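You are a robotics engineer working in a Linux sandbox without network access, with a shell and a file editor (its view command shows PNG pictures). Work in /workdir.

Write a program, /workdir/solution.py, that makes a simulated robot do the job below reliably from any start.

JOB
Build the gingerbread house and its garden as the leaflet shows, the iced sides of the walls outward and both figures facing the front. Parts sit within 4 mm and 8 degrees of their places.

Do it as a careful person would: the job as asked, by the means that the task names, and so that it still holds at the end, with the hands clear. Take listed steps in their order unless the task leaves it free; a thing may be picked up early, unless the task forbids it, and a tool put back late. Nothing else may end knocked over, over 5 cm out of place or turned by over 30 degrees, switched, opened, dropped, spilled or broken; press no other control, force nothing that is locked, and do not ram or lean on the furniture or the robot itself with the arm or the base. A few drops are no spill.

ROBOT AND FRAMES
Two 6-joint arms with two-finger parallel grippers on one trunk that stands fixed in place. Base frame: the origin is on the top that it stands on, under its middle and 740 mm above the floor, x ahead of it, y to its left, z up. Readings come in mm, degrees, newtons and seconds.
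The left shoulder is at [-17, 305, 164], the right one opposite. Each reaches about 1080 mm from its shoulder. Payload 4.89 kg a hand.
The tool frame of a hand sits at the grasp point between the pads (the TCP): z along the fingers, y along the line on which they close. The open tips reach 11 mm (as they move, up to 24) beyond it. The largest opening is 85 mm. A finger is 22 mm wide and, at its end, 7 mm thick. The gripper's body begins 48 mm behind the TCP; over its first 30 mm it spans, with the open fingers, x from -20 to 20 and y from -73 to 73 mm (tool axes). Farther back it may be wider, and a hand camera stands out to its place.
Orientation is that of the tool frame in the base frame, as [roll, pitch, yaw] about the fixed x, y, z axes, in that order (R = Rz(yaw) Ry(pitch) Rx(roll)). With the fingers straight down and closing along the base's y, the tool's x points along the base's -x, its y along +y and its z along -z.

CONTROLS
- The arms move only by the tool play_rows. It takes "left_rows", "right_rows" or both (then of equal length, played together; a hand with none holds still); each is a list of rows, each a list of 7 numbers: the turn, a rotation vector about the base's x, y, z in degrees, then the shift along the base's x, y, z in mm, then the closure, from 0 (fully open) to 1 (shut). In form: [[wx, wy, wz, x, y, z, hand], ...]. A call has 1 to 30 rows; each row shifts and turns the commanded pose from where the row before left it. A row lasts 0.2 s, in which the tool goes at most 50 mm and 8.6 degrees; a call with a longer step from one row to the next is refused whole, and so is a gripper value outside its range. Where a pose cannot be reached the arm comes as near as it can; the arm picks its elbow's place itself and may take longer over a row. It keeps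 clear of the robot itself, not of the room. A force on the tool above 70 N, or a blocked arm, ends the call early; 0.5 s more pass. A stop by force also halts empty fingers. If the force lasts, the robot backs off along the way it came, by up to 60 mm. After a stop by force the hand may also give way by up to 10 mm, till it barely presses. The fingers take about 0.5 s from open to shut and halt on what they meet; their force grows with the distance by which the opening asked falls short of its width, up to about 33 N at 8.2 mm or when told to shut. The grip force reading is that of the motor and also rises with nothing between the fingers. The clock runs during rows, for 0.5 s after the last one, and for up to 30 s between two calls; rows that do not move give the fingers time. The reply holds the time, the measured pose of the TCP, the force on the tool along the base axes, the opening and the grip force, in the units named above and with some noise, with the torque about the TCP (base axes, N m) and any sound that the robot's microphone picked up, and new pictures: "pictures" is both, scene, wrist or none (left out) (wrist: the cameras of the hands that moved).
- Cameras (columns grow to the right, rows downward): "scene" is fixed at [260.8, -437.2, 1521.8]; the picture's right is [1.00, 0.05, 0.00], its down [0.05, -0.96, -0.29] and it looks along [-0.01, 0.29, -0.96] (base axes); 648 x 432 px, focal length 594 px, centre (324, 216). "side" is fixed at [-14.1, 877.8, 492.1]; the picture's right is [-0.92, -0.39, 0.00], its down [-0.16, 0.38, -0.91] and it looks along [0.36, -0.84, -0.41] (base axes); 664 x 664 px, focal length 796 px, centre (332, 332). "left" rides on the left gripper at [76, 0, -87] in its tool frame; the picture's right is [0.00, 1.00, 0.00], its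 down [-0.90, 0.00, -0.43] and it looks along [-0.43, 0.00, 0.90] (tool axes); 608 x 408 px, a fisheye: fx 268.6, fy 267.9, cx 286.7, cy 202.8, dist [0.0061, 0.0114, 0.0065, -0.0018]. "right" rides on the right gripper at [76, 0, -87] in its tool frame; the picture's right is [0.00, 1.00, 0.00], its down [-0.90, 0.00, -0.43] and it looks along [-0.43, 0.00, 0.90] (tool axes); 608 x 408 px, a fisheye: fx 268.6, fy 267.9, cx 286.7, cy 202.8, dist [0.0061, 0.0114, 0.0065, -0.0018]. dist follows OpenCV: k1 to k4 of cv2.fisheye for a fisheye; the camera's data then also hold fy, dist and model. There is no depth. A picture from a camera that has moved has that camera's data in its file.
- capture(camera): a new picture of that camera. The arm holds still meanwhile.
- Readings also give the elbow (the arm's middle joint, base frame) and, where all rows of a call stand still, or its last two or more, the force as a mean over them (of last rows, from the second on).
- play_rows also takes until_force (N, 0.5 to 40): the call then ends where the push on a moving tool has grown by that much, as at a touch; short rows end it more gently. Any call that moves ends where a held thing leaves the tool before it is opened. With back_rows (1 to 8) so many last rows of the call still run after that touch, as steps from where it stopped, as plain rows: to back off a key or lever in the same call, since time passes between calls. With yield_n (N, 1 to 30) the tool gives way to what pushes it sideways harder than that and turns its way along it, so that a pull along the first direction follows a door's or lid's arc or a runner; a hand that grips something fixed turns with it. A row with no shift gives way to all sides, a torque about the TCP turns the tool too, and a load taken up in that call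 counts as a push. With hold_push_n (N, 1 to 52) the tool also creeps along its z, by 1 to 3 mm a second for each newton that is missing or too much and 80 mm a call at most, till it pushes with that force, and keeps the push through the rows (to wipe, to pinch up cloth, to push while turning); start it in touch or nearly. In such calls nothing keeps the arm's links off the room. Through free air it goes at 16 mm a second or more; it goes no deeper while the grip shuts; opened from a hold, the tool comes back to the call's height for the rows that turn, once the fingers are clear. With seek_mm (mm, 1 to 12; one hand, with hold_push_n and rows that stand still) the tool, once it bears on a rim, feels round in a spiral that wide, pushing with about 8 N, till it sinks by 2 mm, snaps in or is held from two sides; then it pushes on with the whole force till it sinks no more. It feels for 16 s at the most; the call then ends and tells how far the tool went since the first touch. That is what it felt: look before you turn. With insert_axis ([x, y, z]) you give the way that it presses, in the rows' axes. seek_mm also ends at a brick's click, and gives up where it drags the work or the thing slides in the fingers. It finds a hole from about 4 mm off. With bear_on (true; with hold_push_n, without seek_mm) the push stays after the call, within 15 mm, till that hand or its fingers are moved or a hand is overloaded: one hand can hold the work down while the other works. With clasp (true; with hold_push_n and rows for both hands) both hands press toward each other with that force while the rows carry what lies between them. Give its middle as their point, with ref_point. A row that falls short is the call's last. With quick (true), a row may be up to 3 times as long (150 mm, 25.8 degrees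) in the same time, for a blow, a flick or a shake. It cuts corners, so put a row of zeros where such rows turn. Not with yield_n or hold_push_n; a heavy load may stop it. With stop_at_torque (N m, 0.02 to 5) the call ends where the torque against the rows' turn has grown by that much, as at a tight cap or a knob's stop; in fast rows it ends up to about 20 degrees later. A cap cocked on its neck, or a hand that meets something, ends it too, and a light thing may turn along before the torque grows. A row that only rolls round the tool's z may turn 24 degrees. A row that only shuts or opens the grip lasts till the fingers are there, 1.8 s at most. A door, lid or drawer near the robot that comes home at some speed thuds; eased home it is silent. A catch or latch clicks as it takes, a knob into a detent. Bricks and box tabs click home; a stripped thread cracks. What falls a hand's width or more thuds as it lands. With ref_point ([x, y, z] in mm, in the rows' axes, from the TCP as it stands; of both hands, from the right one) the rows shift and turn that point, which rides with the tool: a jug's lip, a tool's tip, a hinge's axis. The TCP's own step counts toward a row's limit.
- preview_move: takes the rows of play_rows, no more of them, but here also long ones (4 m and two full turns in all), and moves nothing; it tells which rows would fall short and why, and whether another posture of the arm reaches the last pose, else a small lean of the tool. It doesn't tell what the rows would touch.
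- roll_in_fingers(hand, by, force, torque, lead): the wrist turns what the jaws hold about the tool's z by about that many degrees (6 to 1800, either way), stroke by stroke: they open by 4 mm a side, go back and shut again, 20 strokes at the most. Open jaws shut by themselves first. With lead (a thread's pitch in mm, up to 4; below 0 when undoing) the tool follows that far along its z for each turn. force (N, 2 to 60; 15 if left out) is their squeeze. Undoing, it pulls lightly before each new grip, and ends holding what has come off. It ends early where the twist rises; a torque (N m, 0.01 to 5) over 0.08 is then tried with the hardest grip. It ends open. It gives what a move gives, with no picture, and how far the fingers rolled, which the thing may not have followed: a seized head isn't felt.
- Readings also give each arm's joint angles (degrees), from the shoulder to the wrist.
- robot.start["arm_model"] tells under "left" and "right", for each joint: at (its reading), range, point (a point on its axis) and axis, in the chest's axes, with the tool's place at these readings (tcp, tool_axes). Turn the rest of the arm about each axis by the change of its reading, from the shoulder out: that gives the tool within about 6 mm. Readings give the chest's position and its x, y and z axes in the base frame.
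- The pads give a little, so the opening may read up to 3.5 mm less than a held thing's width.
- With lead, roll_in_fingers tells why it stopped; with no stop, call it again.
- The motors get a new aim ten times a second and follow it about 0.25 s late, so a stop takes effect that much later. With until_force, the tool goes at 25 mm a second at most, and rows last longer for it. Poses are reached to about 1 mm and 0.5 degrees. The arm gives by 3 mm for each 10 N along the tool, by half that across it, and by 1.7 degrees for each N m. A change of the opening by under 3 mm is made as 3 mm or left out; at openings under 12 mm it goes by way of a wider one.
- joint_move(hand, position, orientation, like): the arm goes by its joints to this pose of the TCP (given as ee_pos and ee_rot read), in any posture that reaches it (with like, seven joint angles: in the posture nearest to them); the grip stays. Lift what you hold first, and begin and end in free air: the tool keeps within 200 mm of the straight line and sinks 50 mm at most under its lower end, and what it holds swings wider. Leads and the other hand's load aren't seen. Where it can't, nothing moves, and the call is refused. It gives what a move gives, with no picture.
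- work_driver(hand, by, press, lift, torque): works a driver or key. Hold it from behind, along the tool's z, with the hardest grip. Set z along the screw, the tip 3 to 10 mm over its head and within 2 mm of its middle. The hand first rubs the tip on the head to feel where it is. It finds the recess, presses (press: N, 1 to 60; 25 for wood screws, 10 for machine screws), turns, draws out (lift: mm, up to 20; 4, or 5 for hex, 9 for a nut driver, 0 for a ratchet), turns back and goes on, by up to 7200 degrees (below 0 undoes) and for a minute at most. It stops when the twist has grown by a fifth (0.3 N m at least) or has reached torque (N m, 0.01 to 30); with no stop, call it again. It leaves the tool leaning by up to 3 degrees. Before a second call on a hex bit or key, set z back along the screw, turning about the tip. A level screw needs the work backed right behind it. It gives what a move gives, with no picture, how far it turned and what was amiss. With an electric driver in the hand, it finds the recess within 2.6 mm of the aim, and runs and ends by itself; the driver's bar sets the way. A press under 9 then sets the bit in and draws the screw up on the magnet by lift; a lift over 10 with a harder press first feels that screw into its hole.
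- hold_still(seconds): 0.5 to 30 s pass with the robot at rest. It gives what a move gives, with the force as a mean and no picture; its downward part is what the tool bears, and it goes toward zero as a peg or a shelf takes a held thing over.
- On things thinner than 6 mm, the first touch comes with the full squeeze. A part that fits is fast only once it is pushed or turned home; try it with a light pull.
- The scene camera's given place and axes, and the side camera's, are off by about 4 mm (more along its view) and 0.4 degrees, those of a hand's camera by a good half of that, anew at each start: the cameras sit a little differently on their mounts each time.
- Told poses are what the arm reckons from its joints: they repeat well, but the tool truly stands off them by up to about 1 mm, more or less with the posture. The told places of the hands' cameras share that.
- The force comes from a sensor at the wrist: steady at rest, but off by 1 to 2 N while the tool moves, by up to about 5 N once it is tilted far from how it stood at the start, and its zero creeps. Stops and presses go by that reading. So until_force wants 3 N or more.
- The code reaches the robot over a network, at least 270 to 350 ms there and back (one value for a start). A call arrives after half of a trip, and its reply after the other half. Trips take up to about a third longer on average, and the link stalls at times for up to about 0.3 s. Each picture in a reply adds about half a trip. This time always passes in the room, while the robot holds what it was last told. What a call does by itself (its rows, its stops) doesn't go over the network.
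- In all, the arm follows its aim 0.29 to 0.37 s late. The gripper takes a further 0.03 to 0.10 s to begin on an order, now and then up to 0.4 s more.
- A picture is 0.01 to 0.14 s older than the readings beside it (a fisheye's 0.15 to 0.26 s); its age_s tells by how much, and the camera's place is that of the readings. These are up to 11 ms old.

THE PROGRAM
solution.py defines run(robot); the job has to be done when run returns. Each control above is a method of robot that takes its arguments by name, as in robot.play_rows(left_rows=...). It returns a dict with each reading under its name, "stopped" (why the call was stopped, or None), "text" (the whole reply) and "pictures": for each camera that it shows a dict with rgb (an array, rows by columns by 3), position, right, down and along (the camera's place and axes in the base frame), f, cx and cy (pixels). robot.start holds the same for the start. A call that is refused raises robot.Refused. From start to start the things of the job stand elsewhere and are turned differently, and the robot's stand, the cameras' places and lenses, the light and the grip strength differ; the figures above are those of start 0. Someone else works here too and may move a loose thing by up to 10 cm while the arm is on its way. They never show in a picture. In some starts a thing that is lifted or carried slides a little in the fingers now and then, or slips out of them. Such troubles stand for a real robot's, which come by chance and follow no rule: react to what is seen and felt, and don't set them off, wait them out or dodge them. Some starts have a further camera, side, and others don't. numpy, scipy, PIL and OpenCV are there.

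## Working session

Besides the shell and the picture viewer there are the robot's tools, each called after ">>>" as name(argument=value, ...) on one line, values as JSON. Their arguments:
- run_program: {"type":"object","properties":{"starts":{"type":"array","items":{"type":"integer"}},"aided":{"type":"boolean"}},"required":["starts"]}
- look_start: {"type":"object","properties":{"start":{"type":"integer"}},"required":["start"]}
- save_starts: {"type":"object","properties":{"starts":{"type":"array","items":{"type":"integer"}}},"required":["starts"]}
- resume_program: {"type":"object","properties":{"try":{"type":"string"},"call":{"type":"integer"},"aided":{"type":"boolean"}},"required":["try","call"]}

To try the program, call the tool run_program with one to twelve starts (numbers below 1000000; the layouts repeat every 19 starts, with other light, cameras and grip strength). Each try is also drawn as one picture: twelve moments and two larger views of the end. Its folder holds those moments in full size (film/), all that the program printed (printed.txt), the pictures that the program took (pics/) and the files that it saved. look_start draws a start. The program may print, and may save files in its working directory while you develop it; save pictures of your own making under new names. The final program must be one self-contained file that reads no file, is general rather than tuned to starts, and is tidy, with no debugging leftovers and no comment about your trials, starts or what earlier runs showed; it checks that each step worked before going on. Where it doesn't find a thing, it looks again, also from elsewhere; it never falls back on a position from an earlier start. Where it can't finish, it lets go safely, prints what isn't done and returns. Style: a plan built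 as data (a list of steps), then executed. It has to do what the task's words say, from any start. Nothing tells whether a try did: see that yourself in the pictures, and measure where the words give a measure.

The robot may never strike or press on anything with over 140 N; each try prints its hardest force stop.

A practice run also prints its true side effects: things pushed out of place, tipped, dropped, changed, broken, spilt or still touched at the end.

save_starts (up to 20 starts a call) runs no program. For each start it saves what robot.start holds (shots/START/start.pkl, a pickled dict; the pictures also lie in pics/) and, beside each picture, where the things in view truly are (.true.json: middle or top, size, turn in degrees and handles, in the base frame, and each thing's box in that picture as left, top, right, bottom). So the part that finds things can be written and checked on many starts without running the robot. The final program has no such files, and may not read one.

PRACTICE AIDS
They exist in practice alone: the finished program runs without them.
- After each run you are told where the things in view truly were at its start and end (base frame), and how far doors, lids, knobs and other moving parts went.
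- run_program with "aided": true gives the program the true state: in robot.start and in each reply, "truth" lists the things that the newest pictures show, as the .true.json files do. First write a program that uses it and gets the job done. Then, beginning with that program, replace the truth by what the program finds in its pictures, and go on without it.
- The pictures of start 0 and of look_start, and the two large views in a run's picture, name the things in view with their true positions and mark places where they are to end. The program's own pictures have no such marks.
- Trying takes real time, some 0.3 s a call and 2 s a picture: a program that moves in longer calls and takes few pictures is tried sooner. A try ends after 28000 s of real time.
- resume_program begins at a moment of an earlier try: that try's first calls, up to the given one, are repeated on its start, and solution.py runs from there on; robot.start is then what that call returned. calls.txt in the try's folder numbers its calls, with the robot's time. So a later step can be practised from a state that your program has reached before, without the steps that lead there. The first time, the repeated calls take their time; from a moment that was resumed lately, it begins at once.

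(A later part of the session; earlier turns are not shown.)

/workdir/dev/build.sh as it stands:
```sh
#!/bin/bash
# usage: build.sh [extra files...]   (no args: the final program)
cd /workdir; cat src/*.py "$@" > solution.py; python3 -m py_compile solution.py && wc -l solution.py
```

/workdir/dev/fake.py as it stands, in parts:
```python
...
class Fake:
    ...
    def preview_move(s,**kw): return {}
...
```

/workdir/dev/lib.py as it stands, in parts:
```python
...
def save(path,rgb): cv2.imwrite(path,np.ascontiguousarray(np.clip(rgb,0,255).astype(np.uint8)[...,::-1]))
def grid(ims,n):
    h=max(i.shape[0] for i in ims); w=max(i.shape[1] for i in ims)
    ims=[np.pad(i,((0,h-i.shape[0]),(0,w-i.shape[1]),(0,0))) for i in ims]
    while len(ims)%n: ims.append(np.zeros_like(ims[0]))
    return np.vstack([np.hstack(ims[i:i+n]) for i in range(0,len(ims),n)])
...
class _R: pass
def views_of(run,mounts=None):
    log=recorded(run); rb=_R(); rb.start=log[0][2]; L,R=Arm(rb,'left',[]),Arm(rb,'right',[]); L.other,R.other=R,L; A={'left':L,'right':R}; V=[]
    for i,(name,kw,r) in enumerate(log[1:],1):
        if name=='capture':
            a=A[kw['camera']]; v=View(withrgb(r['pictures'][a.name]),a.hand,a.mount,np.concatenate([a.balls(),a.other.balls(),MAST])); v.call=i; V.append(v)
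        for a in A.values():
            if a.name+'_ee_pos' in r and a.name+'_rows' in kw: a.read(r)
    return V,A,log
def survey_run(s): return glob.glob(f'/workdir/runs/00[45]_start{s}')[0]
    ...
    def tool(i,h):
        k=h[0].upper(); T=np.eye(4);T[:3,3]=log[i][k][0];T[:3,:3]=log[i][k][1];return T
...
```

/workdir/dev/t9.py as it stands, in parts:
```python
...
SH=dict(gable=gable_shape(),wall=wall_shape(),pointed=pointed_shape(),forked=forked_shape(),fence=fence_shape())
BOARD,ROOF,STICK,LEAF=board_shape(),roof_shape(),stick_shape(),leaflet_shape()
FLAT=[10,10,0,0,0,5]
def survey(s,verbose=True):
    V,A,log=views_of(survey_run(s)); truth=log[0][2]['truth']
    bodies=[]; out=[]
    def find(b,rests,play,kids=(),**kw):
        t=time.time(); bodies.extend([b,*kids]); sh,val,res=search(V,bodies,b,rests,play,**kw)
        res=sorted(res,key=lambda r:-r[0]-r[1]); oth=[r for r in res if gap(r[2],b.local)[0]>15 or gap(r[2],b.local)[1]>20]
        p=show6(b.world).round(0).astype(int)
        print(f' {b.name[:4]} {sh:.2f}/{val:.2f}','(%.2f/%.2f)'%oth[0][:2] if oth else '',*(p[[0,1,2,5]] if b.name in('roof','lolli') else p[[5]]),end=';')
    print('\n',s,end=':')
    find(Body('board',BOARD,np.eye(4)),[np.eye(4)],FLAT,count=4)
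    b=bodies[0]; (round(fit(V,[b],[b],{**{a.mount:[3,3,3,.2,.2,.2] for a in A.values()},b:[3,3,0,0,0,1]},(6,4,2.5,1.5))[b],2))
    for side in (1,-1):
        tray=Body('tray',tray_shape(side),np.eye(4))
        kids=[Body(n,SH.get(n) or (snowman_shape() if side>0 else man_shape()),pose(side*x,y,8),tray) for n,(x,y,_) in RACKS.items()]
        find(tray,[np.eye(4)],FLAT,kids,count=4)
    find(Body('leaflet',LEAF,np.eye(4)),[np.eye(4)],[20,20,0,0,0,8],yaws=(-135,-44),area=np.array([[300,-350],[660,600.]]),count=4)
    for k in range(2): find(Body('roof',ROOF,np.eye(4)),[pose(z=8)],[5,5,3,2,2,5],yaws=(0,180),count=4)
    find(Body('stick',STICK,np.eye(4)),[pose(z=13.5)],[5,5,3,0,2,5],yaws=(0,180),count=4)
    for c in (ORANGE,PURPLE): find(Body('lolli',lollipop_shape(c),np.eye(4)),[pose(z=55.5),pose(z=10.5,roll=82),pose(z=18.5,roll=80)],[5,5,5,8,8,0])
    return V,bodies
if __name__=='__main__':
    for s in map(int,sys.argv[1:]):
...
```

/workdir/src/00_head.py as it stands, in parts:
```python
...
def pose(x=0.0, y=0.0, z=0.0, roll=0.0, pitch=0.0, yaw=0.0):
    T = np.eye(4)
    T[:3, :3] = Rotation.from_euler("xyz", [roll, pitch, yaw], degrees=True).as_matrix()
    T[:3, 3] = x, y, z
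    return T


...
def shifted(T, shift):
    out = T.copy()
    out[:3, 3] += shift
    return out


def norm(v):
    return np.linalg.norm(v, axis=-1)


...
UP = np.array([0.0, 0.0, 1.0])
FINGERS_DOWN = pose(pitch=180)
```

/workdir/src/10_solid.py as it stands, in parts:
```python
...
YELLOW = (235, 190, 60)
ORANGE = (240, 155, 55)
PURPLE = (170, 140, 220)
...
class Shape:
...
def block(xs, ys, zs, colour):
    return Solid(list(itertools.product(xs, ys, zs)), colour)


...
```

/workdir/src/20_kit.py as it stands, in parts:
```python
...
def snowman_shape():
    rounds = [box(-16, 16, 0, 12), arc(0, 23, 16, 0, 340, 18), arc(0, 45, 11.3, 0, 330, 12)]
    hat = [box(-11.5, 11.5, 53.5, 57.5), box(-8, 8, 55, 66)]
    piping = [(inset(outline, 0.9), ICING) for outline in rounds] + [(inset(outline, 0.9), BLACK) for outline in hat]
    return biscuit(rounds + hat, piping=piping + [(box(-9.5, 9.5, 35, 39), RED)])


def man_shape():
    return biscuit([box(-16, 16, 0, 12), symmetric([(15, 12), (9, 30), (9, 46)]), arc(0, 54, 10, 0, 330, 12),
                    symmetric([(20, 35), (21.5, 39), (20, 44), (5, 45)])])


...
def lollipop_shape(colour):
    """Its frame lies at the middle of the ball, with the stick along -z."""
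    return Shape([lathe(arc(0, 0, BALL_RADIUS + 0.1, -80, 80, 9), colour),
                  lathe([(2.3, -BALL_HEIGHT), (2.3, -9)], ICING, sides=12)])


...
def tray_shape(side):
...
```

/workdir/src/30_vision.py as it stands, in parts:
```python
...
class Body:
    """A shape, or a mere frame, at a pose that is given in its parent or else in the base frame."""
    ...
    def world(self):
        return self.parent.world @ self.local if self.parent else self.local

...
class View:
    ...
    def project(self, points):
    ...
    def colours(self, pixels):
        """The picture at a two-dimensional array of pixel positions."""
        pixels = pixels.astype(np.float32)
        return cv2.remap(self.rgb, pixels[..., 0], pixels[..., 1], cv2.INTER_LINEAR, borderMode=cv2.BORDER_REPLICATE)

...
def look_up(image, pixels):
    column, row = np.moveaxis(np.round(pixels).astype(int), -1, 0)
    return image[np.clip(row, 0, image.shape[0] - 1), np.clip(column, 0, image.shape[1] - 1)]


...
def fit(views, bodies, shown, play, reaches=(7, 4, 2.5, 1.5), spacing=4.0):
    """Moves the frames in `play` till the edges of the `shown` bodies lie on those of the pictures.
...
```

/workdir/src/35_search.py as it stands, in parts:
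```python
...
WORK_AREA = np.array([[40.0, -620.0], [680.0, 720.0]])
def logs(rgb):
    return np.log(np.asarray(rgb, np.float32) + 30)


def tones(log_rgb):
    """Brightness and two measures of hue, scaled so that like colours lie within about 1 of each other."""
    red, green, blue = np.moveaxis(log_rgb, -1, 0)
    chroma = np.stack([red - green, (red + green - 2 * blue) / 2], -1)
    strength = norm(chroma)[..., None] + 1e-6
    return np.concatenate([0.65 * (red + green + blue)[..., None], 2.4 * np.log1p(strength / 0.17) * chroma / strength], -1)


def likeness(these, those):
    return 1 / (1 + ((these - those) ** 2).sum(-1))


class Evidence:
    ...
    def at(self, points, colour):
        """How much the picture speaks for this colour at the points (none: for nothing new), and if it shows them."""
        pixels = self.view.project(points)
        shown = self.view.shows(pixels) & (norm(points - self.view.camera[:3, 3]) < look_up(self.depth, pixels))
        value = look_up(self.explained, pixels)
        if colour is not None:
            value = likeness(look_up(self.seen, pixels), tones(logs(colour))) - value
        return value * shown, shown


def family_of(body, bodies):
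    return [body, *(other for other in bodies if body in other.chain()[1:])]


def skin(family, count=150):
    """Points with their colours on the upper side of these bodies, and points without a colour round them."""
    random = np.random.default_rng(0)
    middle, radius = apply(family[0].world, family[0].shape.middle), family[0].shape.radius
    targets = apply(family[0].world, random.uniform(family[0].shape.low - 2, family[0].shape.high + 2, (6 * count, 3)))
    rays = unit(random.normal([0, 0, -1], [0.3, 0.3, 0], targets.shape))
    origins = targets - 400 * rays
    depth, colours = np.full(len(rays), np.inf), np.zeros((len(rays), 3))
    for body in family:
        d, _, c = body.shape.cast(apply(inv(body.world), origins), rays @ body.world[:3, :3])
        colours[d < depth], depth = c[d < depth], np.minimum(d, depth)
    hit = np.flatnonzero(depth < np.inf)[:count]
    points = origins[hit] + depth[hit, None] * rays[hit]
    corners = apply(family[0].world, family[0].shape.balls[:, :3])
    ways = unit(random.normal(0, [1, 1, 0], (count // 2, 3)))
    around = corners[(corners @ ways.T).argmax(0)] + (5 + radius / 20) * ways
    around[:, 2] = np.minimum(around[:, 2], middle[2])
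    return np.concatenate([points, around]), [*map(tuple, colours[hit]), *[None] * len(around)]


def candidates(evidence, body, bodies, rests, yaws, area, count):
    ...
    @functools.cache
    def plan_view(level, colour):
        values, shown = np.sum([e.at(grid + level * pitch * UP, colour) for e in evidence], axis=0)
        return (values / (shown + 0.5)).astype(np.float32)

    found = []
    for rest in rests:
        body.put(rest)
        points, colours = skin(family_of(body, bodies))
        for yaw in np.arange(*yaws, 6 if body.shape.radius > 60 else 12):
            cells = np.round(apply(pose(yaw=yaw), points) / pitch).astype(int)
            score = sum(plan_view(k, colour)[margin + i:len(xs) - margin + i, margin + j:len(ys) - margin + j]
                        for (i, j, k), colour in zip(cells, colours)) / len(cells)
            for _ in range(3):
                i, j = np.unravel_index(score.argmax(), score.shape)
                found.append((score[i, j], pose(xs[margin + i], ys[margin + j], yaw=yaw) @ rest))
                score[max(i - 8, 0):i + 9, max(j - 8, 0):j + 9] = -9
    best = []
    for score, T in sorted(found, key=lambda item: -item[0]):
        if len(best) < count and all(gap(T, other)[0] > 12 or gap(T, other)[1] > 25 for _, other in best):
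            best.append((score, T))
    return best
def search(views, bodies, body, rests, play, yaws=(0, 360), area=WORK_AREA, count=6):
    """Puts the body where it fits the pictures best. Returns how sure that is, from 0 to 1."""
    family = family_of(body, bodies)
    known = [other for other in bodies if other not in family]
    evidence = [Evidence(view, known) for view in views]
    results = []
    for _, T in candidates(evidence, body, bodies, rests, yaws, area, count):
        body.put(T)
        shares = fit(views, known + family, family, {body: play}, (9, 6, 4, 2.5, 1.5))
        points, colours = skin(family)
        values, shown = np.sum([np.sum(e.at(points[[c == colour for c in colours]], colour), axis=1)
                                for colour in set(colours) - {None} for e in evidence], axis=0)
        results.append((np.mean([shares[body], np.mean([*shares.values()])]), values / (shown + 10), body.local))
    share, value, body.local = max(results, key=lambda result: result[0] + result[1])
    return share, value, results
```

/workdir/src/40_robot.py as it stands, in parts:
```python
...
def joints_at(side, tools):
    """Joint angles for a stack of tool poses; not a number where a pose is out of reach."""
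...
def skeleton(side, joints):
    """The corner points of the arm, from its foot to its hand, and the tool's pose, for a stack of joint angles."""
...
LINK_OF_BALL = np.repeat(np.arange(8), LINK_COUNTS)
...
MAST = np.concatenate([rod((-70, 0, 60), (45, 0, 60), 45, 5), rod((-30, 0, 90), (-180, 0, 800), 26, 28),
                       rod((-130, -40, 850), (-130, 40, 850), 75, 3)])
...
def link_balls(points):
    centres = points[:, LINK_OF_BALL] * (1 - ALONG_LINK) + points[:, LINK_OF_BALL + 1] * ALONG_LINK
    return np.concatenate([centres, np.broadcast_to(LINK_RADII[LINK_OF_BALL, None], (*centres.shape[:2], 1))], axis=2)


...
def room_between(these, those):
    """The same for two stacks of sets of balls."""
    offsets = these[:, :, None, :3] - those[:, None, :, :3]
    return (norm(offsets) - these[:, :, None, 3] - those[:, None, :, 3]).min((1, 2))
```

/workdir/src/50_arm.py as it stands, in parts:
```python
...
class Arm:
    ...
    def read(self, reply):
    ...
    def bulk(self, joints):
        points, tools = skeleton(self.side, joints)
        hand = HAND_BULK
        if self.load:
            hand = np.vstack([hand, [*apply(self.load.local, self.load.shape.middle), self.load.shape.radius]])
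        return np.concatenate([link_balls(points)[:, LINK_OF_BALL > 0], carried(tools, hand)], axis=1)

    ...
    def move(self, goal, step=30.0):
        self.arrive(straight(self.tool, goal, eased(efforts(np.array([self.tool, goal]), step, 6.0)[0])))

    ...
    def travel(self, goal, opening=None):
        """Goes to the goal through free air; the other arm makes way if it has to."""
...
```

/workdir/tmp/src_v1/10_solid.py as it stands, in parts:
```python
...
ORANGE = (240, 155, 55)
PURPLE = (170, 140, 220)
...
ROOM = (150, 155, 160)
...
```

View /workdir/start0/pics/000_side.png

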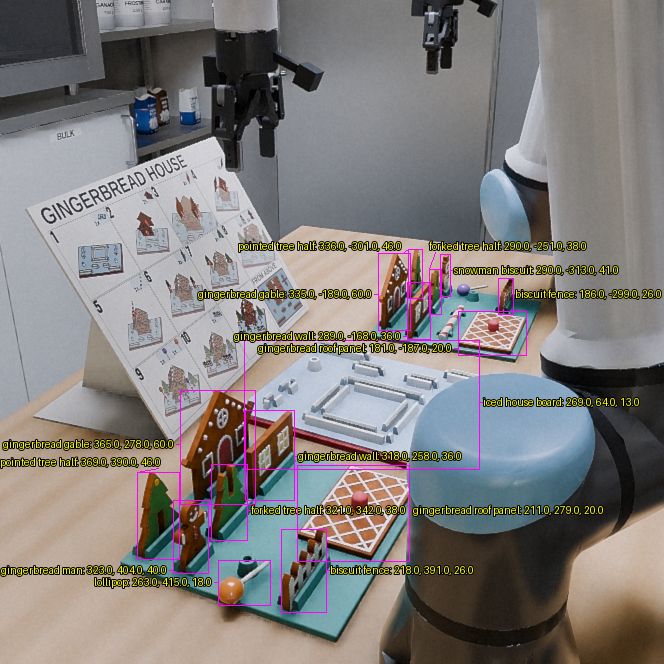

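```bash
cd /workdir && ls runs/002_start2/pics | grep png | tr '\n' ' '; ls tmp | head -80 | tr '\n' ' '; cat > /tmp/a.py <<'E'
exec(open('/workdir/dev/lib.py').read())
V,A,log=views_of(survey_run(12))
save('/workdir/tmp/a.png',grid([v.rgb for v in V],2))
E
OMP_NUM_THREADS=1 python3 /tmp/a.py
```

```text
000_left.png 000_right.png 000_scene.png 000_side.png 003_left.png 006_left.png 008_left.png 010_left.png 013_left.png 015_left.png 017_left.png 020_left.png 022_left.png 024_left.png 027_left.png 029_left.png 032_left.png 034_left.png 036_left.png 039_left.png 041_left.png 043_left.png 046_left.png 050_right.png 052_right.png 054_right.png 057_right.png 058_scene.png PB.pkl a.png b.png cal17.pkl leaf0.png leaf1.png leaf2.png o1.txt o2.txt sc0.png sc12.png sc18.png sc6.png si0.png si12.png si18.png si6.png src_v1 surv0.pkl surv1.pkl surv10.pkl surv11.pkl surv12.pkl surv13.pkl surv14.pkl surv15.pkl surv16.pkl surv17.pkl surv18.pkl surv2.pkl surv3.pkl surv4.pkl surv5.pkl surv6.pkl surv7.pkl surv8.pkl surv9.pkl 
```

View /workdir/tmp/a.png

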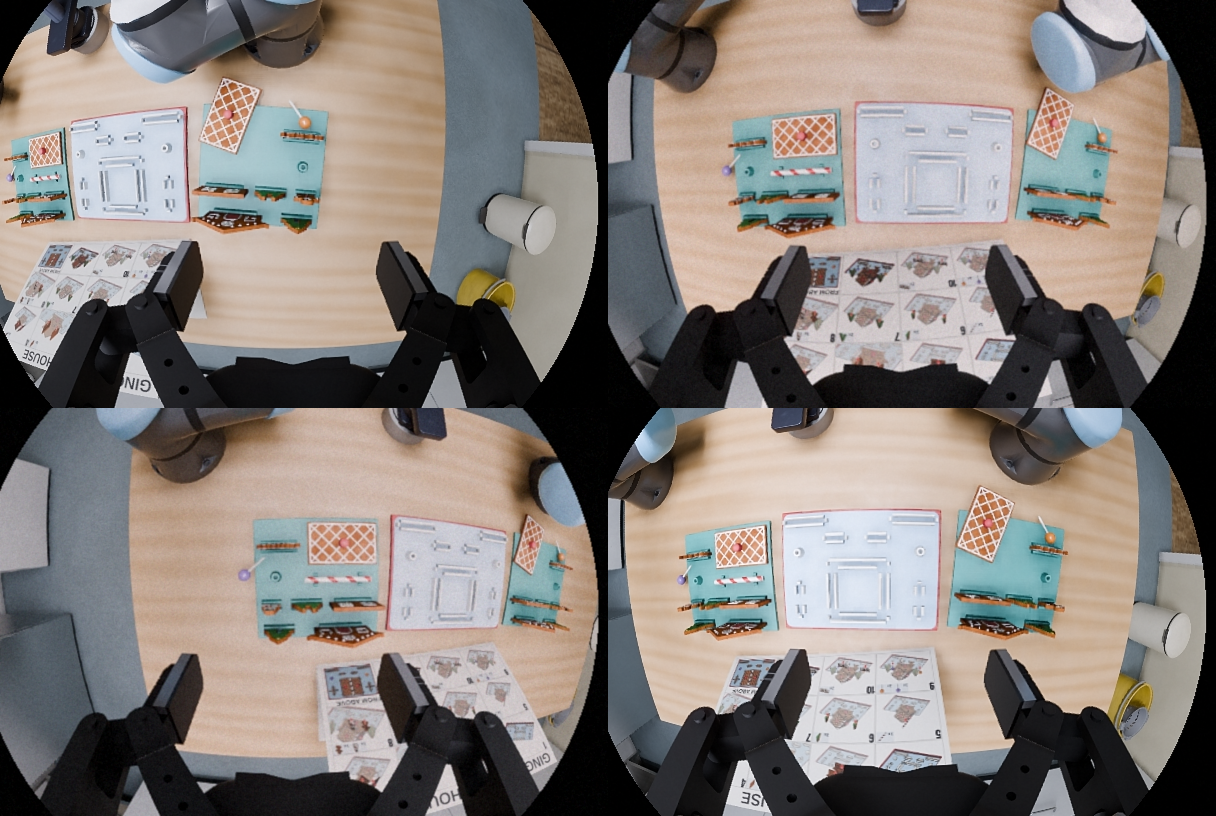

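```bash
cd /workdir && python3 -c "
import cv2
for i in range(3): print(cv2.imread(f'tmp/leaf{i}.png').shape)"
```

```text
(1374, 1550, 3)
(1374, 1550, 3)
(1374, 1550, 3)
```

View /workdir/tmp/leaf2.png

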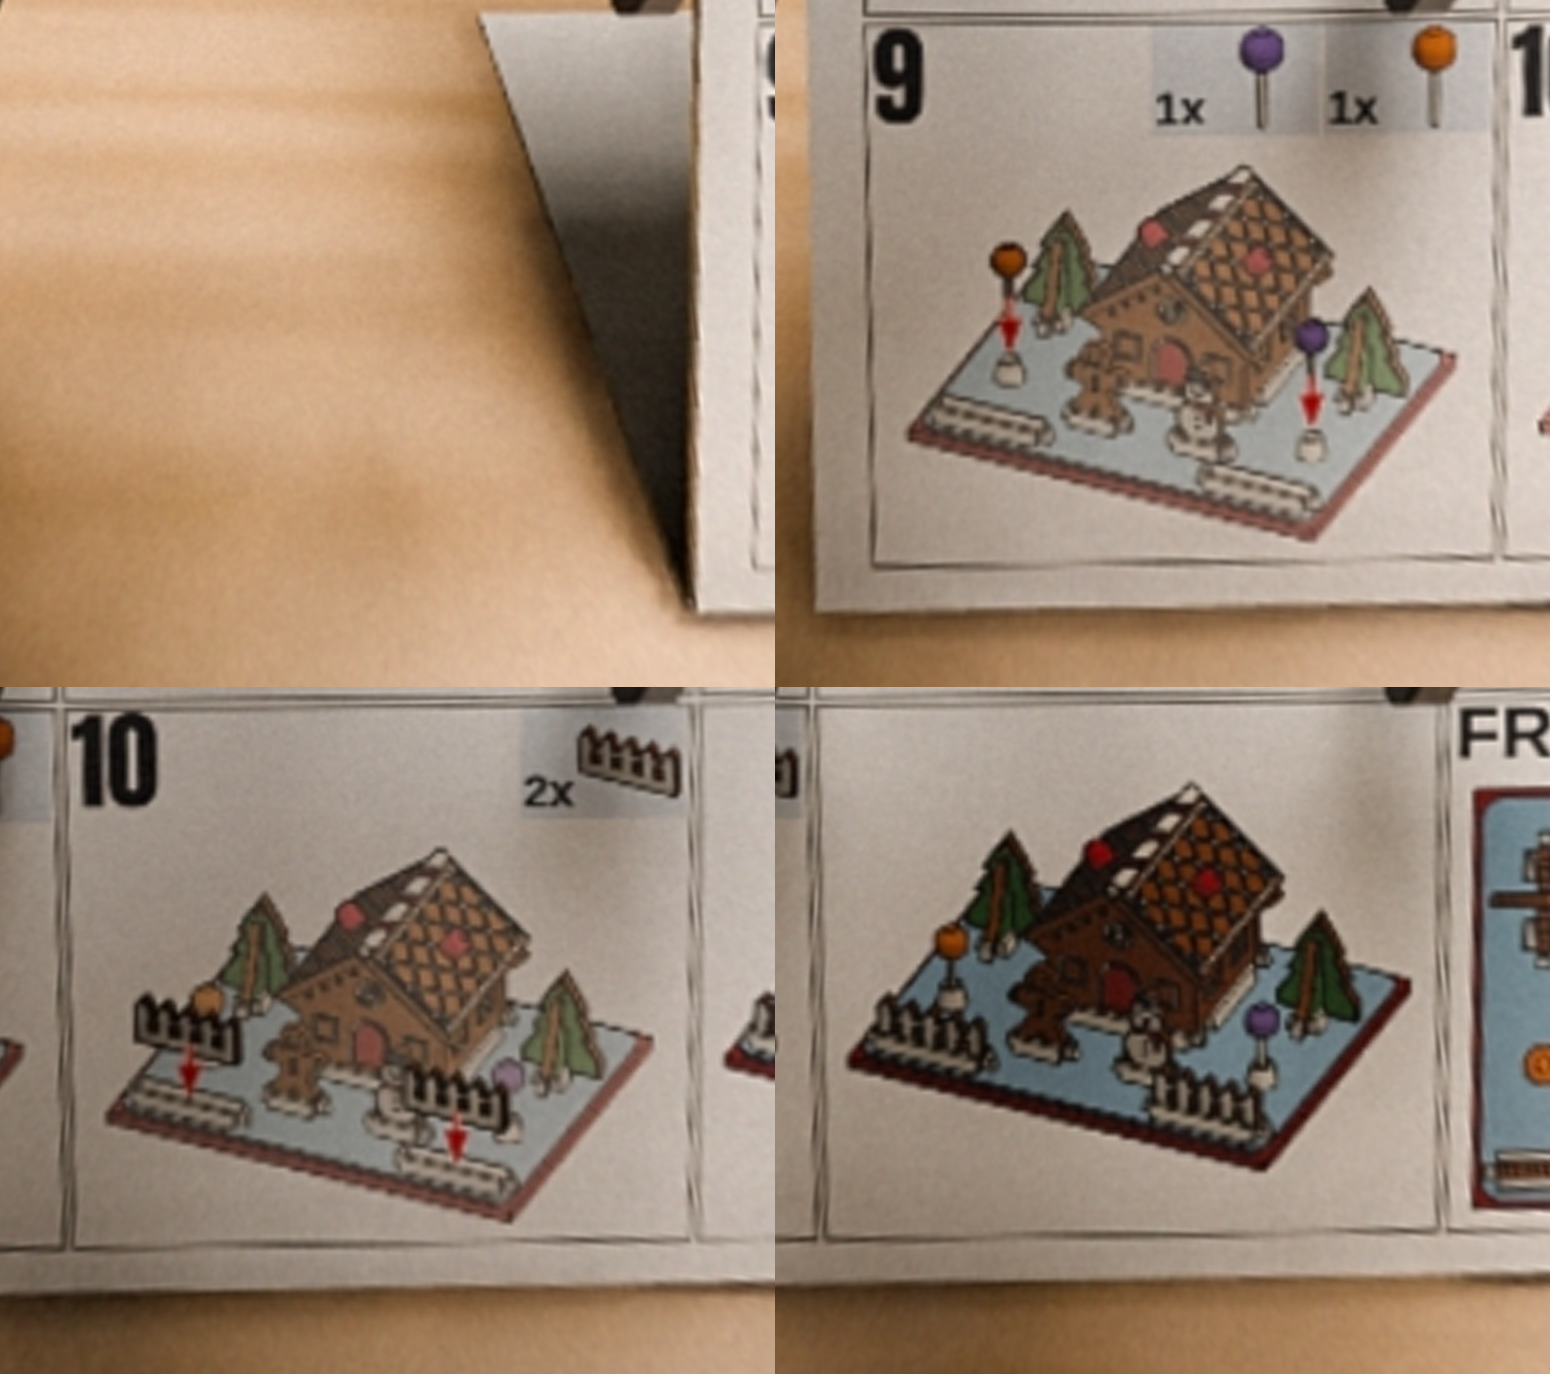

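```bash
cd /workdir && cat > dev/prev0.py <<'E'
def run(robot):
    obstacles = [Body('fog', Shape([block((100, 800), (-700, 700), (0, 275), ROOM)]), np.eye(4))]
    L, R = Arm(robot, 'left', obstacles), Arm(robot, 'right', obstacles)
    L.other, R.other = R, L
    for a in (L, R):
        a.move(shifted(a.tool, max(380 - a.tool[2, 3], 0) * UP))
    R.travel(R.rest); L.travel(pose(330, 330, 400) @ FINGERS_DOWN)
    rng = np.random.default_rng(int(robot.start['left_ee_pos'][0] * 10)); out = []
    for series in (0, 1):
        if series: R.travel(pose(300, -20, 330) @ FINGERS_DOWN)
        n = 0
        while n < (500, 250)[series]:
            p = rng.uniform([80, -420, 20], [420, 620, 300]) if not series else rng.uniform([150, -200, 200], [450, 250, 480])
            T = pose(*p, yaw=rng.uniform(0, 360)) @ pose(pitch=rng.uniform(0, 75)) @ pose(yaw=rng.uniform(0, 360)) @ FINGERS_DOWN
            q = joints_at(1, T)[0]
            if np.isnan(q[0]): continue
            if series and not -70 < room_between(L.bulk(q), R.bulk(R.joints))[0] < 70: continue
            tools = skeleton(1, np.linspace(L.joints, q, 9))[1]
            turns = Rotation.from_matrix(tools[1:, :3, :3] @ np.swapaxes(tools[:-1, :3, :3], 1, 2)).as_rotvec(degrees=True)
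            rows = np.c_[turns, np.diff(tools[:, :3, 3], axis=0), np.zeros(8)].tolist()
            try: r = robot._r.preview_move(left_rows=rows)
            except robot.Refused as e: r = {'text': 'refused ' + str(e)}
            out.append((series, q, L.joints, R.joints, r)); n += 1
    pickle.dump(out, open('prev.pkl', 'wb'))
E
dev/build.sh dev/prev0.py dev/rec.py
```

```text
1070 solution.py
```

>>> run_program(starts=[0], aided=true)

```text
start 0: the program ran to its end; ended at 230 s after 755 calls; force stops 0; side effects: none; picture: runs/006_start0/film.png
truly, at the start (base frame, mm): iced house board middle [269.0, 64.0, 13.0], turned -5.0 degrees; gingerbread gable middle [365.0, 278.0, 60.0], turned -92.0 degrees; gingerbread gable middle [335.0, -189.0, 60.0], turned -89.0 degrees; gingerbread wall middle [318.0, 258.0, 36.0], turned -92.0 degrees; gingerbread wall middle [289.0, -168.0, 36.0], turned -89.0 degrees; forked tree half middle [321.0, 342.0, 38.0], turned -92.0 degrees; forked tree half middle [290.0, -251.0, 38.0], turned -89.0 degrees; pointed tree half middle [369.0, 390.0, 46.0], turned -92.0 degrees; pointed tree half middle [336.0, -301.0, 46.0], turned -89.0 degrees; gingerbread man middle [323.0, 404.0, 40.0], turned -92.0 degrees; snowman biscuit middle [290.0, -313.0, 41.0], turned -89.0 degrees; biscuit fence middle [218.0, 391.0, 26.0], turned -92.0 degrees; biscuit fence middle [186.0, -299.0, 26.0], turned -89.0 degrees; gingerbread roof panel middle [211.0, 279.0, 20.0], turned -92.0 degrees; lollipop middle [263.0, 415.0, 18.0], turned 163.0 degrees; gingerbread roof panel middle [181.0, -187.0, 20.0], turned -89.0 degrees
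truly, at the end (base frame, mm): iced house board middle [269.0, 64.0, 13.0], turned -5.0 degrees; gingerbread gable middle [365.0, 278.0, 60.0], turned -92.0 degrees; gingerbread gable middle [335.0, -189.0, 60.0], turned -89.0 degrees; gingerbread wall middle [318.0, 258.0, 36.0], turned -92.0 degrees; gingerbread wall middle [289.0, -168.0, 36.0], turned -89.0 degrees; forked tree half middle [321.0, 342.0, 38.0], turned -92.0 degrees; forked tree half middle [290.0, -251.0, 38.0], turned -89.0 degrees; pointed tree half middle [369.0, 390.0, 46.0], turned -92.0 degrees; pointed tree half middle [336.0, -301.0, 46.0], turned -89.0 degrees; gingerbread man middle [323.0, 404.0, 40.0], turned -92.0 degrees; snowman biscuit middle [290.0, -313.0, 41.0], turned -89.0 degrees; biscuit fence middle [218.0, 391.0, 26.0], turned -92.0 degrees; biscuit fence middle [186.0, -299.0, 26.0], turned -89.0 degrees; gingerbread roof panel middle [211.0, 279.0, 20.0], turned -92.0 degrees; lollipop middle [263.0, 415.0, 18.0], turned 163.0 degrees; gingerbread roof panel middle [181.0, -187.0, 20.0], turned -89.0 degrees
wall 127 cpu 2 {'play_rows': (5, 5)}
```

```bash
cd /workdir && cat > dev/t13.py <<'E'
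exec(open('/workdir/dev/lib.py').read())
import re
out=pickle.load(open('runs/006_start0/prev.pkl','rb'))
import collections
print(collections.Counter(re.sub(r'[-\d.]+','N',o[4]['text'])[:260] for o in out).most_common(6))
rb=_R(); rb.start=pickle.load(open('shots/0/start.pkl','rb')); L,R=Arm(rb,'left',[]),Arm(rb,'right',[]); L.other,R.other=R,L
def comps(q,qr):
    points,tools=skeleton(1,q); links=link_balls(points); bulk=L.bulk(q)
    hands=bulk[:,np.count_nonzero(LINK_OF_BALL):]; wrist=np.concatenate([links[:,LINK_OF_BALL>6],hands],1)
    return np.array([room_between(bulk,MAST[None]),room_between(wrist,links[:,LINK_OF_BALL<3]),room_between(hands,links[:,LINK_OF_BALL==4]),room_between(bulk,R.bulk(qr)),(links[:,LINK_OF_BALL>2,2]-links[:,LINK_OF_BALL>2,3]).min(1)]).T
rows=[]
for series,q,ql,qr,r in out:
    c=comps(np.linspace(ql,q,9)[1:],qr); t=r.get('left hand would fall short','') or ''
    first=re.search(r'row (\d)',t); k=int(first.group(1)) if first else 0
    rows.append((series,k,c,t,q))
for series in (0,1):
    ok=[r for r in rows if r[0]==series and not r[1]]; bad=[r for r in rows if r[0]==series and r[1]]
    print(series,len(ok),len(bad))
    print(' ok: percentiles of min comps',np.percentile([r[2].min(0) for r in ok],[0,2,10],axis=0).round(0))
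    bad.sort(key=lambda r:-r[2][:r[1],:4].min())
    for r in bad[:14]: print('  ',r[1],r[2][:r[1]].min(0).round(0),np.linspace(out[0][2],r[4],9)[r[1]].round(0),r[3][:110])
E
OMP_NUM_THREADS=1 python3 dev/t13.py
```

```text
[('every row is in reach', 499), ('left hand would fall short: row N (row N: the arm would meet the other arm; short by N mm and N degrees; no clear posture reaches the last pose from here; it does with the tool turned by [N, N, N] degrees about the base axes)', 57), ('left hand would fall short: row N (row N: the arm would meet the other arm; short by N mm and N degrees; no clear posture reaches the last pose from here)', 30), ('left hand would fall short: row N, N (row N: the arm would meet the other arm; short by N mm and N degrees; no clear posture reaches the last pose from here)', 28), ('left hand would fall short: row N, N (row N: the arm would meet the other arm; short by N mm and N degrees; no clear posture reaches the last pose from here; it does with the tool turned by [N, N, N] degrees about the base axes)', 23), ("left hand would fall short: row N (row N: the arm would meet the robot's body; short by N mm and N degrees; no clear posture reaches the last pose from here; it does with the tool turned by [N, N, N] degrees about the base axes)", 19)]
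0 363 137
 ok: percentiles of min comps [[-24.  -9. -36.   2. -22.]
 [ 14.  25.  20.  12.  52.]
 [ 75.  58.  43.  69.  97.]]
   8 [ 61. 242.  54.  36. 275.] [ 76.  11.  98.  61. 128.  80.] row 8 (row 8: the arm would meet the other arm; short by 62.0 mm and 13.0 degrees; another posture of the arm 
   8 [148. 255.  78.  30. 315.] [  63.    4.  103.  108.   89. -122.] row 8 (row 8: the arm would meet the other arm; short by 9.0 mm and 3.0 degrees; no clear posture reaches the 
   6 [167. 281.  24.  32. 337.] [ 61.  21.  86. 123. 123. -72.] row 6, 7, 8 (row 6: the arm would meet the other arm; short by 17.0 mm and 3.0 degrees; no clear posture reach
   8 [ 89.  20.  49. 194. 141.] [-67. -36. 161. 122. 128. 106.] row 8 (row 8: the arm would meet the robot's body; short by 16.0 mm and 6.0 degrees; no clear posture reaches 
   8 [168.  44.  19. 290. 126.] [  34.   17.  161.  241.  133. -110.] row 8 (row 8: the arm would meet the robot's body; short by 4.0 mm and 1.0 degrees; no clear posture reaches t
   8 [168. 156.  18. 327. 109.] [ 18.   8. 137. 102. 150.  78.] row 8 (row 8: the arm would meet the robot's body; short by 6.0 mm and 3.0 degrees; no clear posture reaches t
   5 [ 15.  77.  99. 144. 328.] [-78. -57. 118.  53.  84.  26.] row 5, 6, 7 (row 5: the arm would meet the robot's body; short by 9.0 mm and 9.0 degrees; another posture of t
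   8 [124. 270.  65.  15. 277.] [ 63.  34.  68. 101. 102. -21.] row 8 (row 8: the arm would meet the other arm; short by 4.0 mm and 0.0 degrees; no clear posture reaches the 
   7 [ 10. 153.  45. 152. 225.] [  79.   -7.  125.   78.  131. -134.] row 7, 8 (row 7: the arm would meet the robot's body; short by 5.0 mm and 4.0 degrees; another posture of the 
   7 [138. 270.  83.   8. 215.] [ 62.  29.  86. 118.  89. -32.] row 7, 8 (row 7: the arm would meet the other arm; short by 13.0 mm and 1.0 degrees; no clear posture reaches 
   6 [177. 274.  60.   8. 346.] [ 64.  18.  90. 126. 125.  69.] row 6, 7, 8 (row 6: the arm would meet the other arm; short by 54.0 mm and 4.0 degrees; no clear posture reach
   8 [ 62. 253.  42.   6.  21.] [ 64.  50.  77.  57. 110. -30.] row 8 (row 8: the arm would meet the other arm; short by 19.0 mm and 3.0 degrees; no clear posture reaches the
   7 [107.   6. 107. 275. 133.] [-29. -31. 154.  97.  67.  86.] row 7, 8 (row 7: the arm would meet the robot's body; short by 21.0 mm and 8.0 degrees; no clear posture reach
   8 [160. 269.  97.   6. 365.] [ 61.  23.  76. 116.  96.  63.] row 8 (row 8: the arm would meet the other arm; short by 7.0 mm and 0.0 degrees; no clear posture reaches the 
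1 136 114
 ok: percentiles of min comps [[ 24.  89. -15. -69. 189.]
 [ 77. 132.  23. -58. 226.]
 [155. 180.  58. -36. 280.]]
   8 [181. 248.  21.   4. 432.] [  51.  -13.  116.  127.  151. -156.] row 8 (row 8: the arm would meet the robot's body; short by 24.0 mm and 12.0 degrees; another posture of the a
   7 [184. 263.  25.  -4. 483.] [ 46.  20.  55.  54. 130.   3.] row 7, 8 (row 7: the arm would meet the other arm; short by 11.0 mm and 2.0 degrees; no clear posture reaches 
   8 [168. 205.   5.  -7. 403.] [ 48.  44.  25.  16. 125.  17.] row 8 (row 8: the arm would meet the other arm; short by 13.0 mm and 2.0 degrees; no clear posture reaches the
   8 [163. 263.  68.  -7. 318.] [ 51.  43.  42.  47. 116. 116.] row 8 (row 8: the arm would meet the other arm; short by 60.0 mm and 8.0 degrees; no clear posture reaches the
   7 [171. 271.  67. -11. 417.] [ 48.  41.  31.  49. 119.  50.] row 7, 8 (row 7: the arm would meet the other arm; short by 21.0 mm and 2.0 degrees; no clear posture reaches 
   6 [184. 220.  37. -12. 400.] [ 41. -11. 101.  55. 125.   7.] row 6, 7, 8 (row 6: the arm would meet the other arm; short by 9.0 mm and 5.0 degrees; no clear posture reache
   6 [181. 251.  53. -13. 340.] [ 36.  -6. 112. 108. 129.  58.] row 6, 7, 8 (row 6: the arm would meet the other arm; short by 11.0 mm and 2.0 degrees; no clear posture reach
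   7 [179. 255.  71. -14. 444.] [ 38.  12.  71.  55. 113. 126.] row 7, 8 (row 7: the arm would meet the other arm; short by 8.0 mm and 2.0 degrees; no clear posture reaches t
   5 [184. 268.  64. -15. 476.] [ 38.  -7.  94. 106. 110.   0.] row 5, 6, 7, 8 (row 5: the arm would meet the other arm; short by 6.0 mm and 1.0 degrees; no clear posture rea
   5 [184. 248.  47. -15. 310.] [ 43. -11. 123. 117. 132.  82.] row 5, 6 (row 5: the arm would meet the other arm; short by 12.0 mm and 3.0 degrees; another posture of the ar
   5 [184. 265.  71. -15. 385.] [ 36.  -4. 109. 127. 119.  40.] row 5, 6, 7, 8 (row 5: the arm would meet the other arm; short by 12.0 mm and 2.0 degrees; no clear posture re
   7 [180. 270.  79. -18. 477.] [  39.    7.   75.   85.   87. -140.] row 7, 8 (row 7: the arm would meet the other arm; short by 18.0 mm and 6.0 degrees; no clear posture reaches 
   8 [175. 240.  28. -18. 365.] [ 36.  10.  87.  38. 142.  91.] row 8 (row 8: the arm would meet the other arm; short by 4.0 mm and 1.0 degrees; no clear posture reaches the 
   5 [184. 263.  39. -19. 385.] [ 37.  -6. 107. 115. 113. -28.] row 5, 6, 7, 8 (row 5: the arm would meet the other arm; short by 13.0 mm and 2.0 degrees; no clear posture re
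```

```bash
cd /workdir && cat > dev/t14.py <<'E'
exec(open('/workdir/dev/lib.py').read())
ims=[]
for s in range(19):
    V,A,log=views_of(survey_run(s)); truth=log[0][2]['truth']
    t=[t for t in truth if t['name']=='lollipop']
    if not t: print(s,'no truth'); continue
    c=np.array(t[0]['centre']); row=[]
    for v in (V[0],V[3]):
        p=v.project(c).round().astype(int); row.append(cv2.resize(np.pad(v.rgb,((30,30),(30,30),(0,0)))[p[1]+5:p[1]+55,p[0]+5:p[0]+55],None,fx=3,fy=3,interpolation=cv2.INTER_NEAREST))
    im=np.hstack(row).astype(np.uint8).copy(); cv2.putText(im,str(s),(2,12),0,0.5,(0,0,255),1); ims.append(im)
save('tmp/a.png',grid(ims,4))
E
OMP_NUM_THREADS=1 python3 dev/t14.py
```

```text
(no output)
```

View /workdir/tmp/a.png

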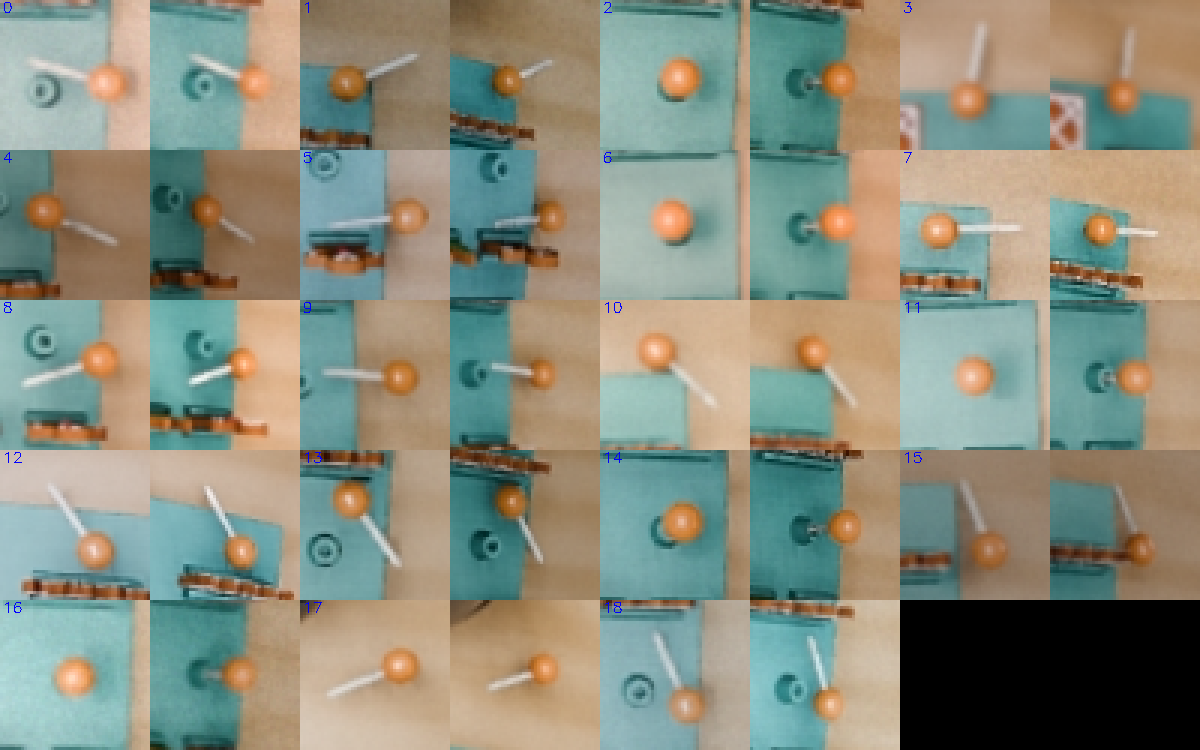

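```bash
cd /workdir && python3 - <<'E'
import re
p='src/35_search.py'; s=open(p).read()
s=s.replace('''        """How much the picture speaks for this colour at the points (none: for nothing new), and if it shows them."""
''','''        """How much the picture speaks for a new thing of this colour at the points, and whether it shows them."""
''')
s=s.replace('''        value = look_up(self.explained, pixels)
        if colour is not None:
            value = likeness(look_up(self.seen, pixels), tones(logs(colour))) - value
        return value * shown, shown
''','''        return (likeness(look_up(self.seen, pixels), tones(logs(colour))) - look_up(self.explained, pixels)) * shown, shown
''')
s=s.replace('''    """Points with their colours on the upper side of these bodies, and points without a colour round them."""''','''    """Points, colours and signs: on the upper side of these bodies, and round them, where the colour should end."""''')
s=s.replace('''    return np.concatenate([points, around]), [*map(tuple, colours[hit]), *[None] * len(around)]
''','''    nearest = hit[norm(around[:, None] - points).argmin(1)]
    return np.concatenate([points, around]), colours[np.r_[hit, nearest]], np.repeat([1, -1], [len(hit), len(around)])
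''')
s=s.replace('''        points, colours = skin(family_of(body, bodies))''','''        points, colours, signs = skin(family_of(body, bodies))''')
s=s.replace('''            score = sum(plan_view(k, colour)[margin + i:len(xs) - margin + i, margin + j:len(ys) - margin + j]
                        for (i, j, k), colour in zip(cells, colours)) / len(cells)
''','''            score = sum(sign * plan_view(k, tuple(colour))[margin + i:i - margin, margin + j:j - margin]
                        for (i, j, k), colour, sign in zip(cells, colours, signs)) / len(cells)
''')
s=s.replace('''        points, colours = skin(family)
        values, shown = np.sum([np.sum(e.at(points[[c == colour for c in colours]], colour), axis=1)
                                for colour in set(colours) - {None} for e in evidence], axis=0)
''','''        points, colours, signs = skin(family)
        values, shown = np.sum([e.at(points[signs > 0], colours[signs > 0]) for e in evidence], axis=(0, 2))
''')
s=s.replace("key=lambda result: result[0] + result[1])","key=lambda result: result[0] + 0.5 * result[1])")
open(p,'w').write(s)
p='src/10_solid.py'; s=open(p).read()
s=s.replace("ORANGE = (240, 155, 55)","ORANGE = (235, 142, 65)")
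open(p,'w').write(s)
p='dev/t9.py'; s=open(p).read()
s=s.replace("find(tray,[np.eye(4)],FLAT,kids,count=4)","ar=WORK_AREA.copy(); ar[(1+side)//2,1]=b.world[1,3]; find(tray,[np.eye(4)],FLAT,kids,count=4,area=ar,yaws=(-132,-47))").replace("-r[0]-r[1]","-r[0]-.5*r[1]")
s=s.replace("print(f' {b.name[:4]} {sh:.2f}/{val:.2f}','(%.2f/%.2f)'%oth[0][:2] if oth else '',*(p[[0,1,2,5]] if b.name in('roof','lolli') else p[[5]]),end=';')","print(f' {b.name[:2]} {sh*100:.0f}/{val*100:.0f}'+('(%.0f)'%(100*oth[0][0]) if oth else ''),*(p[[0,1,2]] if b.name in('lolli') else []),end=';')")
open(p,'w').write(s)
E
export OMP_NUM_THREADS=1; (python3 dev/t9.py 0 1 2 3 4 5 6 7 8 9 > tmp/o1.txt 2>&1 & python3 dev/t9.py 10 11 12 13 14 15 16 17 18 > tmp/o2.txt 2>&1; wait); cat tmp/o1.txt tmp/o2.txt
```

```text
 0: bo 43/34(18); tr 69/19(13); tr 71/11(12); le 81/28(10); ro 71/21(68); ro 68/21(10); st 91/45(71); lo 0/12(0) 565 650 56; lo 80/14(45) 258 -315 20;
 1: bo 86/62(33); tr 76/34(15); tr 75/28(9); le 71/47(10); ro 84/28(83); ro 83/27(17); st 91/44(72); lo 83/20(62) 161 524 15; lo 95/7(76) 225 -241 20;
 2: bo 49/60(23); tr 75/43(16); tr 76/31(8); le 74/44(9); ro 88/34(87); ro 87/14(18); st 91/40(73); lo 81/20(82) 252 454 54; lo 96/3(48) 131 -310 11;
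 3: bo 76/59(29); tr 69/31(12); tr 66/28(9); le 79/40(44); ro 64/28(63); ro 63/25(12); st 89/44(70); lo 86/-2(68) 202 476 17; lo 81/7(51) 235 -239 22;
 4: bo 68/60(27); tr 77/32(15); tr 76/30(8); le 74/34(10); ro 88/29(88); ro 88/15(44); st 91/42(73); lo 86/19(78) 248 527 15; lo 93/13(38) 290 -308 11;
 5: bo 59/55(24); tr 71/32(13); tr 73/29(11); le 76/35(15); ro 87/8(80); ro 88/8(20); st 89/44(69); lo 0/10(0) 575 682 56; lo 84/18(54) 270 -274 15;
 6: bo 79/44(30); tr 75/31(17); tr 74/21(9); le 76/31(7); ro 85/29(83); ro 83/26(15); st 94/45(72); lo 0/5(0) 530 635 56; lo 94/7(19) 282 -393 11;
 7: bo 68/35(30); tr 74/20(15); tr 72/16(8); le 80/25(10); ro 83/24(83); ro 83/25(14); st 90/43(76); lo 71/19(46) 204 466 11; lo 80/16(49) 289 -276 11;
 8: bo 78/45(28); tr 68/19(7); tr 69/18(8); le 73/27; ro 67/24(61); ro 61/23(27); st 88/44(74); lo 80/8(0) 257 535 19; lo 80/20(42) 222 -214 19;
 9: bo 64/55(26); tr 71/27(13); tr 73/26(14); le 70/37(33); ro 80/27(74); ro 74/25(31); st 92/46(73); lo 86/25(36) 233 567 10; lo 77/5(43) 155 -223 18;
 10: bo 74/40(29); tr 70/19(15); tr 71/16(10); le 76/22(40); ro 80/26(77); ro 77/25(34); st 91/44(70); lo 0/11(0) 578 685 56; lo 90/15(44) 326 -261 20;
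 11: bo 63/34(28); tr 74/23(15); tr 71/15(10); le 72/24(12); ro 82/25(83); ro 83/24(36); st 93/41(73); lo 0/3(0) 545 635 56; lo 90/6(52) 209 -320 21;
 12: bo 73/21(29); tr 73/12(15); tr 73/18(9); le 83/17(35); ro 79/21(36); ro 36/5(23); st 36/34(29); lo 93/16(49) 238 461 20; lo 85/3(22) 312 -307 11;
 13: bo 75/63(30); tr 75/37(15); tr 77/27(13); le 76/43(11); ro 85/29(84); ro 84/31(15); st 92/40(71); lo 77/21(54) 271 473 18; lo 86/15(76) 304 -298 12;
 14: bo 92/62(35); tr 79/35(15); tr 77/23(10); le 73/42(11); ro 89/30(87); ro 87/31(43); st 93/41(73); lo 81/32(80) 249 507 56; lo 79/26(78) 245 -210 56;
 15: bo 79/55(31); tr 77/31(16); tr 76/26; le 80/32(7); ro 86/28(86); ro 86/27(16); st 91/42(77); lo 0/9(0) 572 685 56; lo 80/25(46) 213 -238 11;
 16: bo 80/53(30); tr 68/26(14); tr 69/21(8); le 71/38(11); ro 69/25(65); ro 65/24(10); st 87/46(71); lo 0/5(0) 580 682 56; lo 69/15(66) 196 -254 11;
 17: bo 72/45(29); tr 74/17(15); tr 74/20(8); le 77/23(11); ro 78/24(79); ro 79/24(13); st 90/45(73); lo 0/6(0) 578 720 56; lo 84/10(84) 296 -210 53;
 18: bo 68/16(23); tr 71/8(15); tr 72/7(6); le 73/13(41); ro 70/21(32); ro 12/8(11); st 38/38(22); lo 0/10(0) 578 688 56; lo 25/-3(12) 400 5 18;
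```

```bash
cd /workdir && cat > dev/t15.py <<'E'
exec(open('/workdir/dev/t9.py').read().split("if __name__")[0])
def load_survey(s):
    V,A,log=views_of(survey_run(s)); bodies=[]; side=1; col=iter((ORANGE,PURPLE))
    for n,T in pickle.load(open(f'/workdir/tmp/surv{s}.pkl','rb')):
        if n=='tray': sh=tray_shape(side); cur=side; side=-1
        elif n=='figure': sh=snowman_shape() if cur>0 else man_shape()
        elif n=='lolli': sh=lollipop_shape(next(col))
        else: sh={**SH,'board':BOARD,'roof':ROOF,'stick':STICK,'leaflet':LEAF}[n]
        bodies.append(Body(n,sh,T))
    fit(V,bodies[:1],bodies[:1],{**{a.mount:[3,3,3,.2,.2,.2] for a in A.values()}},(6,4,2.5,1.5))
    return V,A,bodies
if __name__=='__main__':
    ims=[]
    for s in (18,0,5):
        V,A,bodies=load_survey(s); known=[b for b in bodies if b.name not in('lolli','roof','stick')]
        v=V[0]; e=Evidence(v,known)
        ims+=[v.rgb[:300,:560],np.repeat(e.explained[:300,:560,None]*255,3,2),np.repeat(likeness(e.seen,tones(logs(ORANGE)))[:300,:560,None]*255,3,2)]
    save('tmp/a.png',grid(ims,3))
E
OMP_NUM_THREADS=1 python3 dev/t15.py
```

```text
(no output)
```

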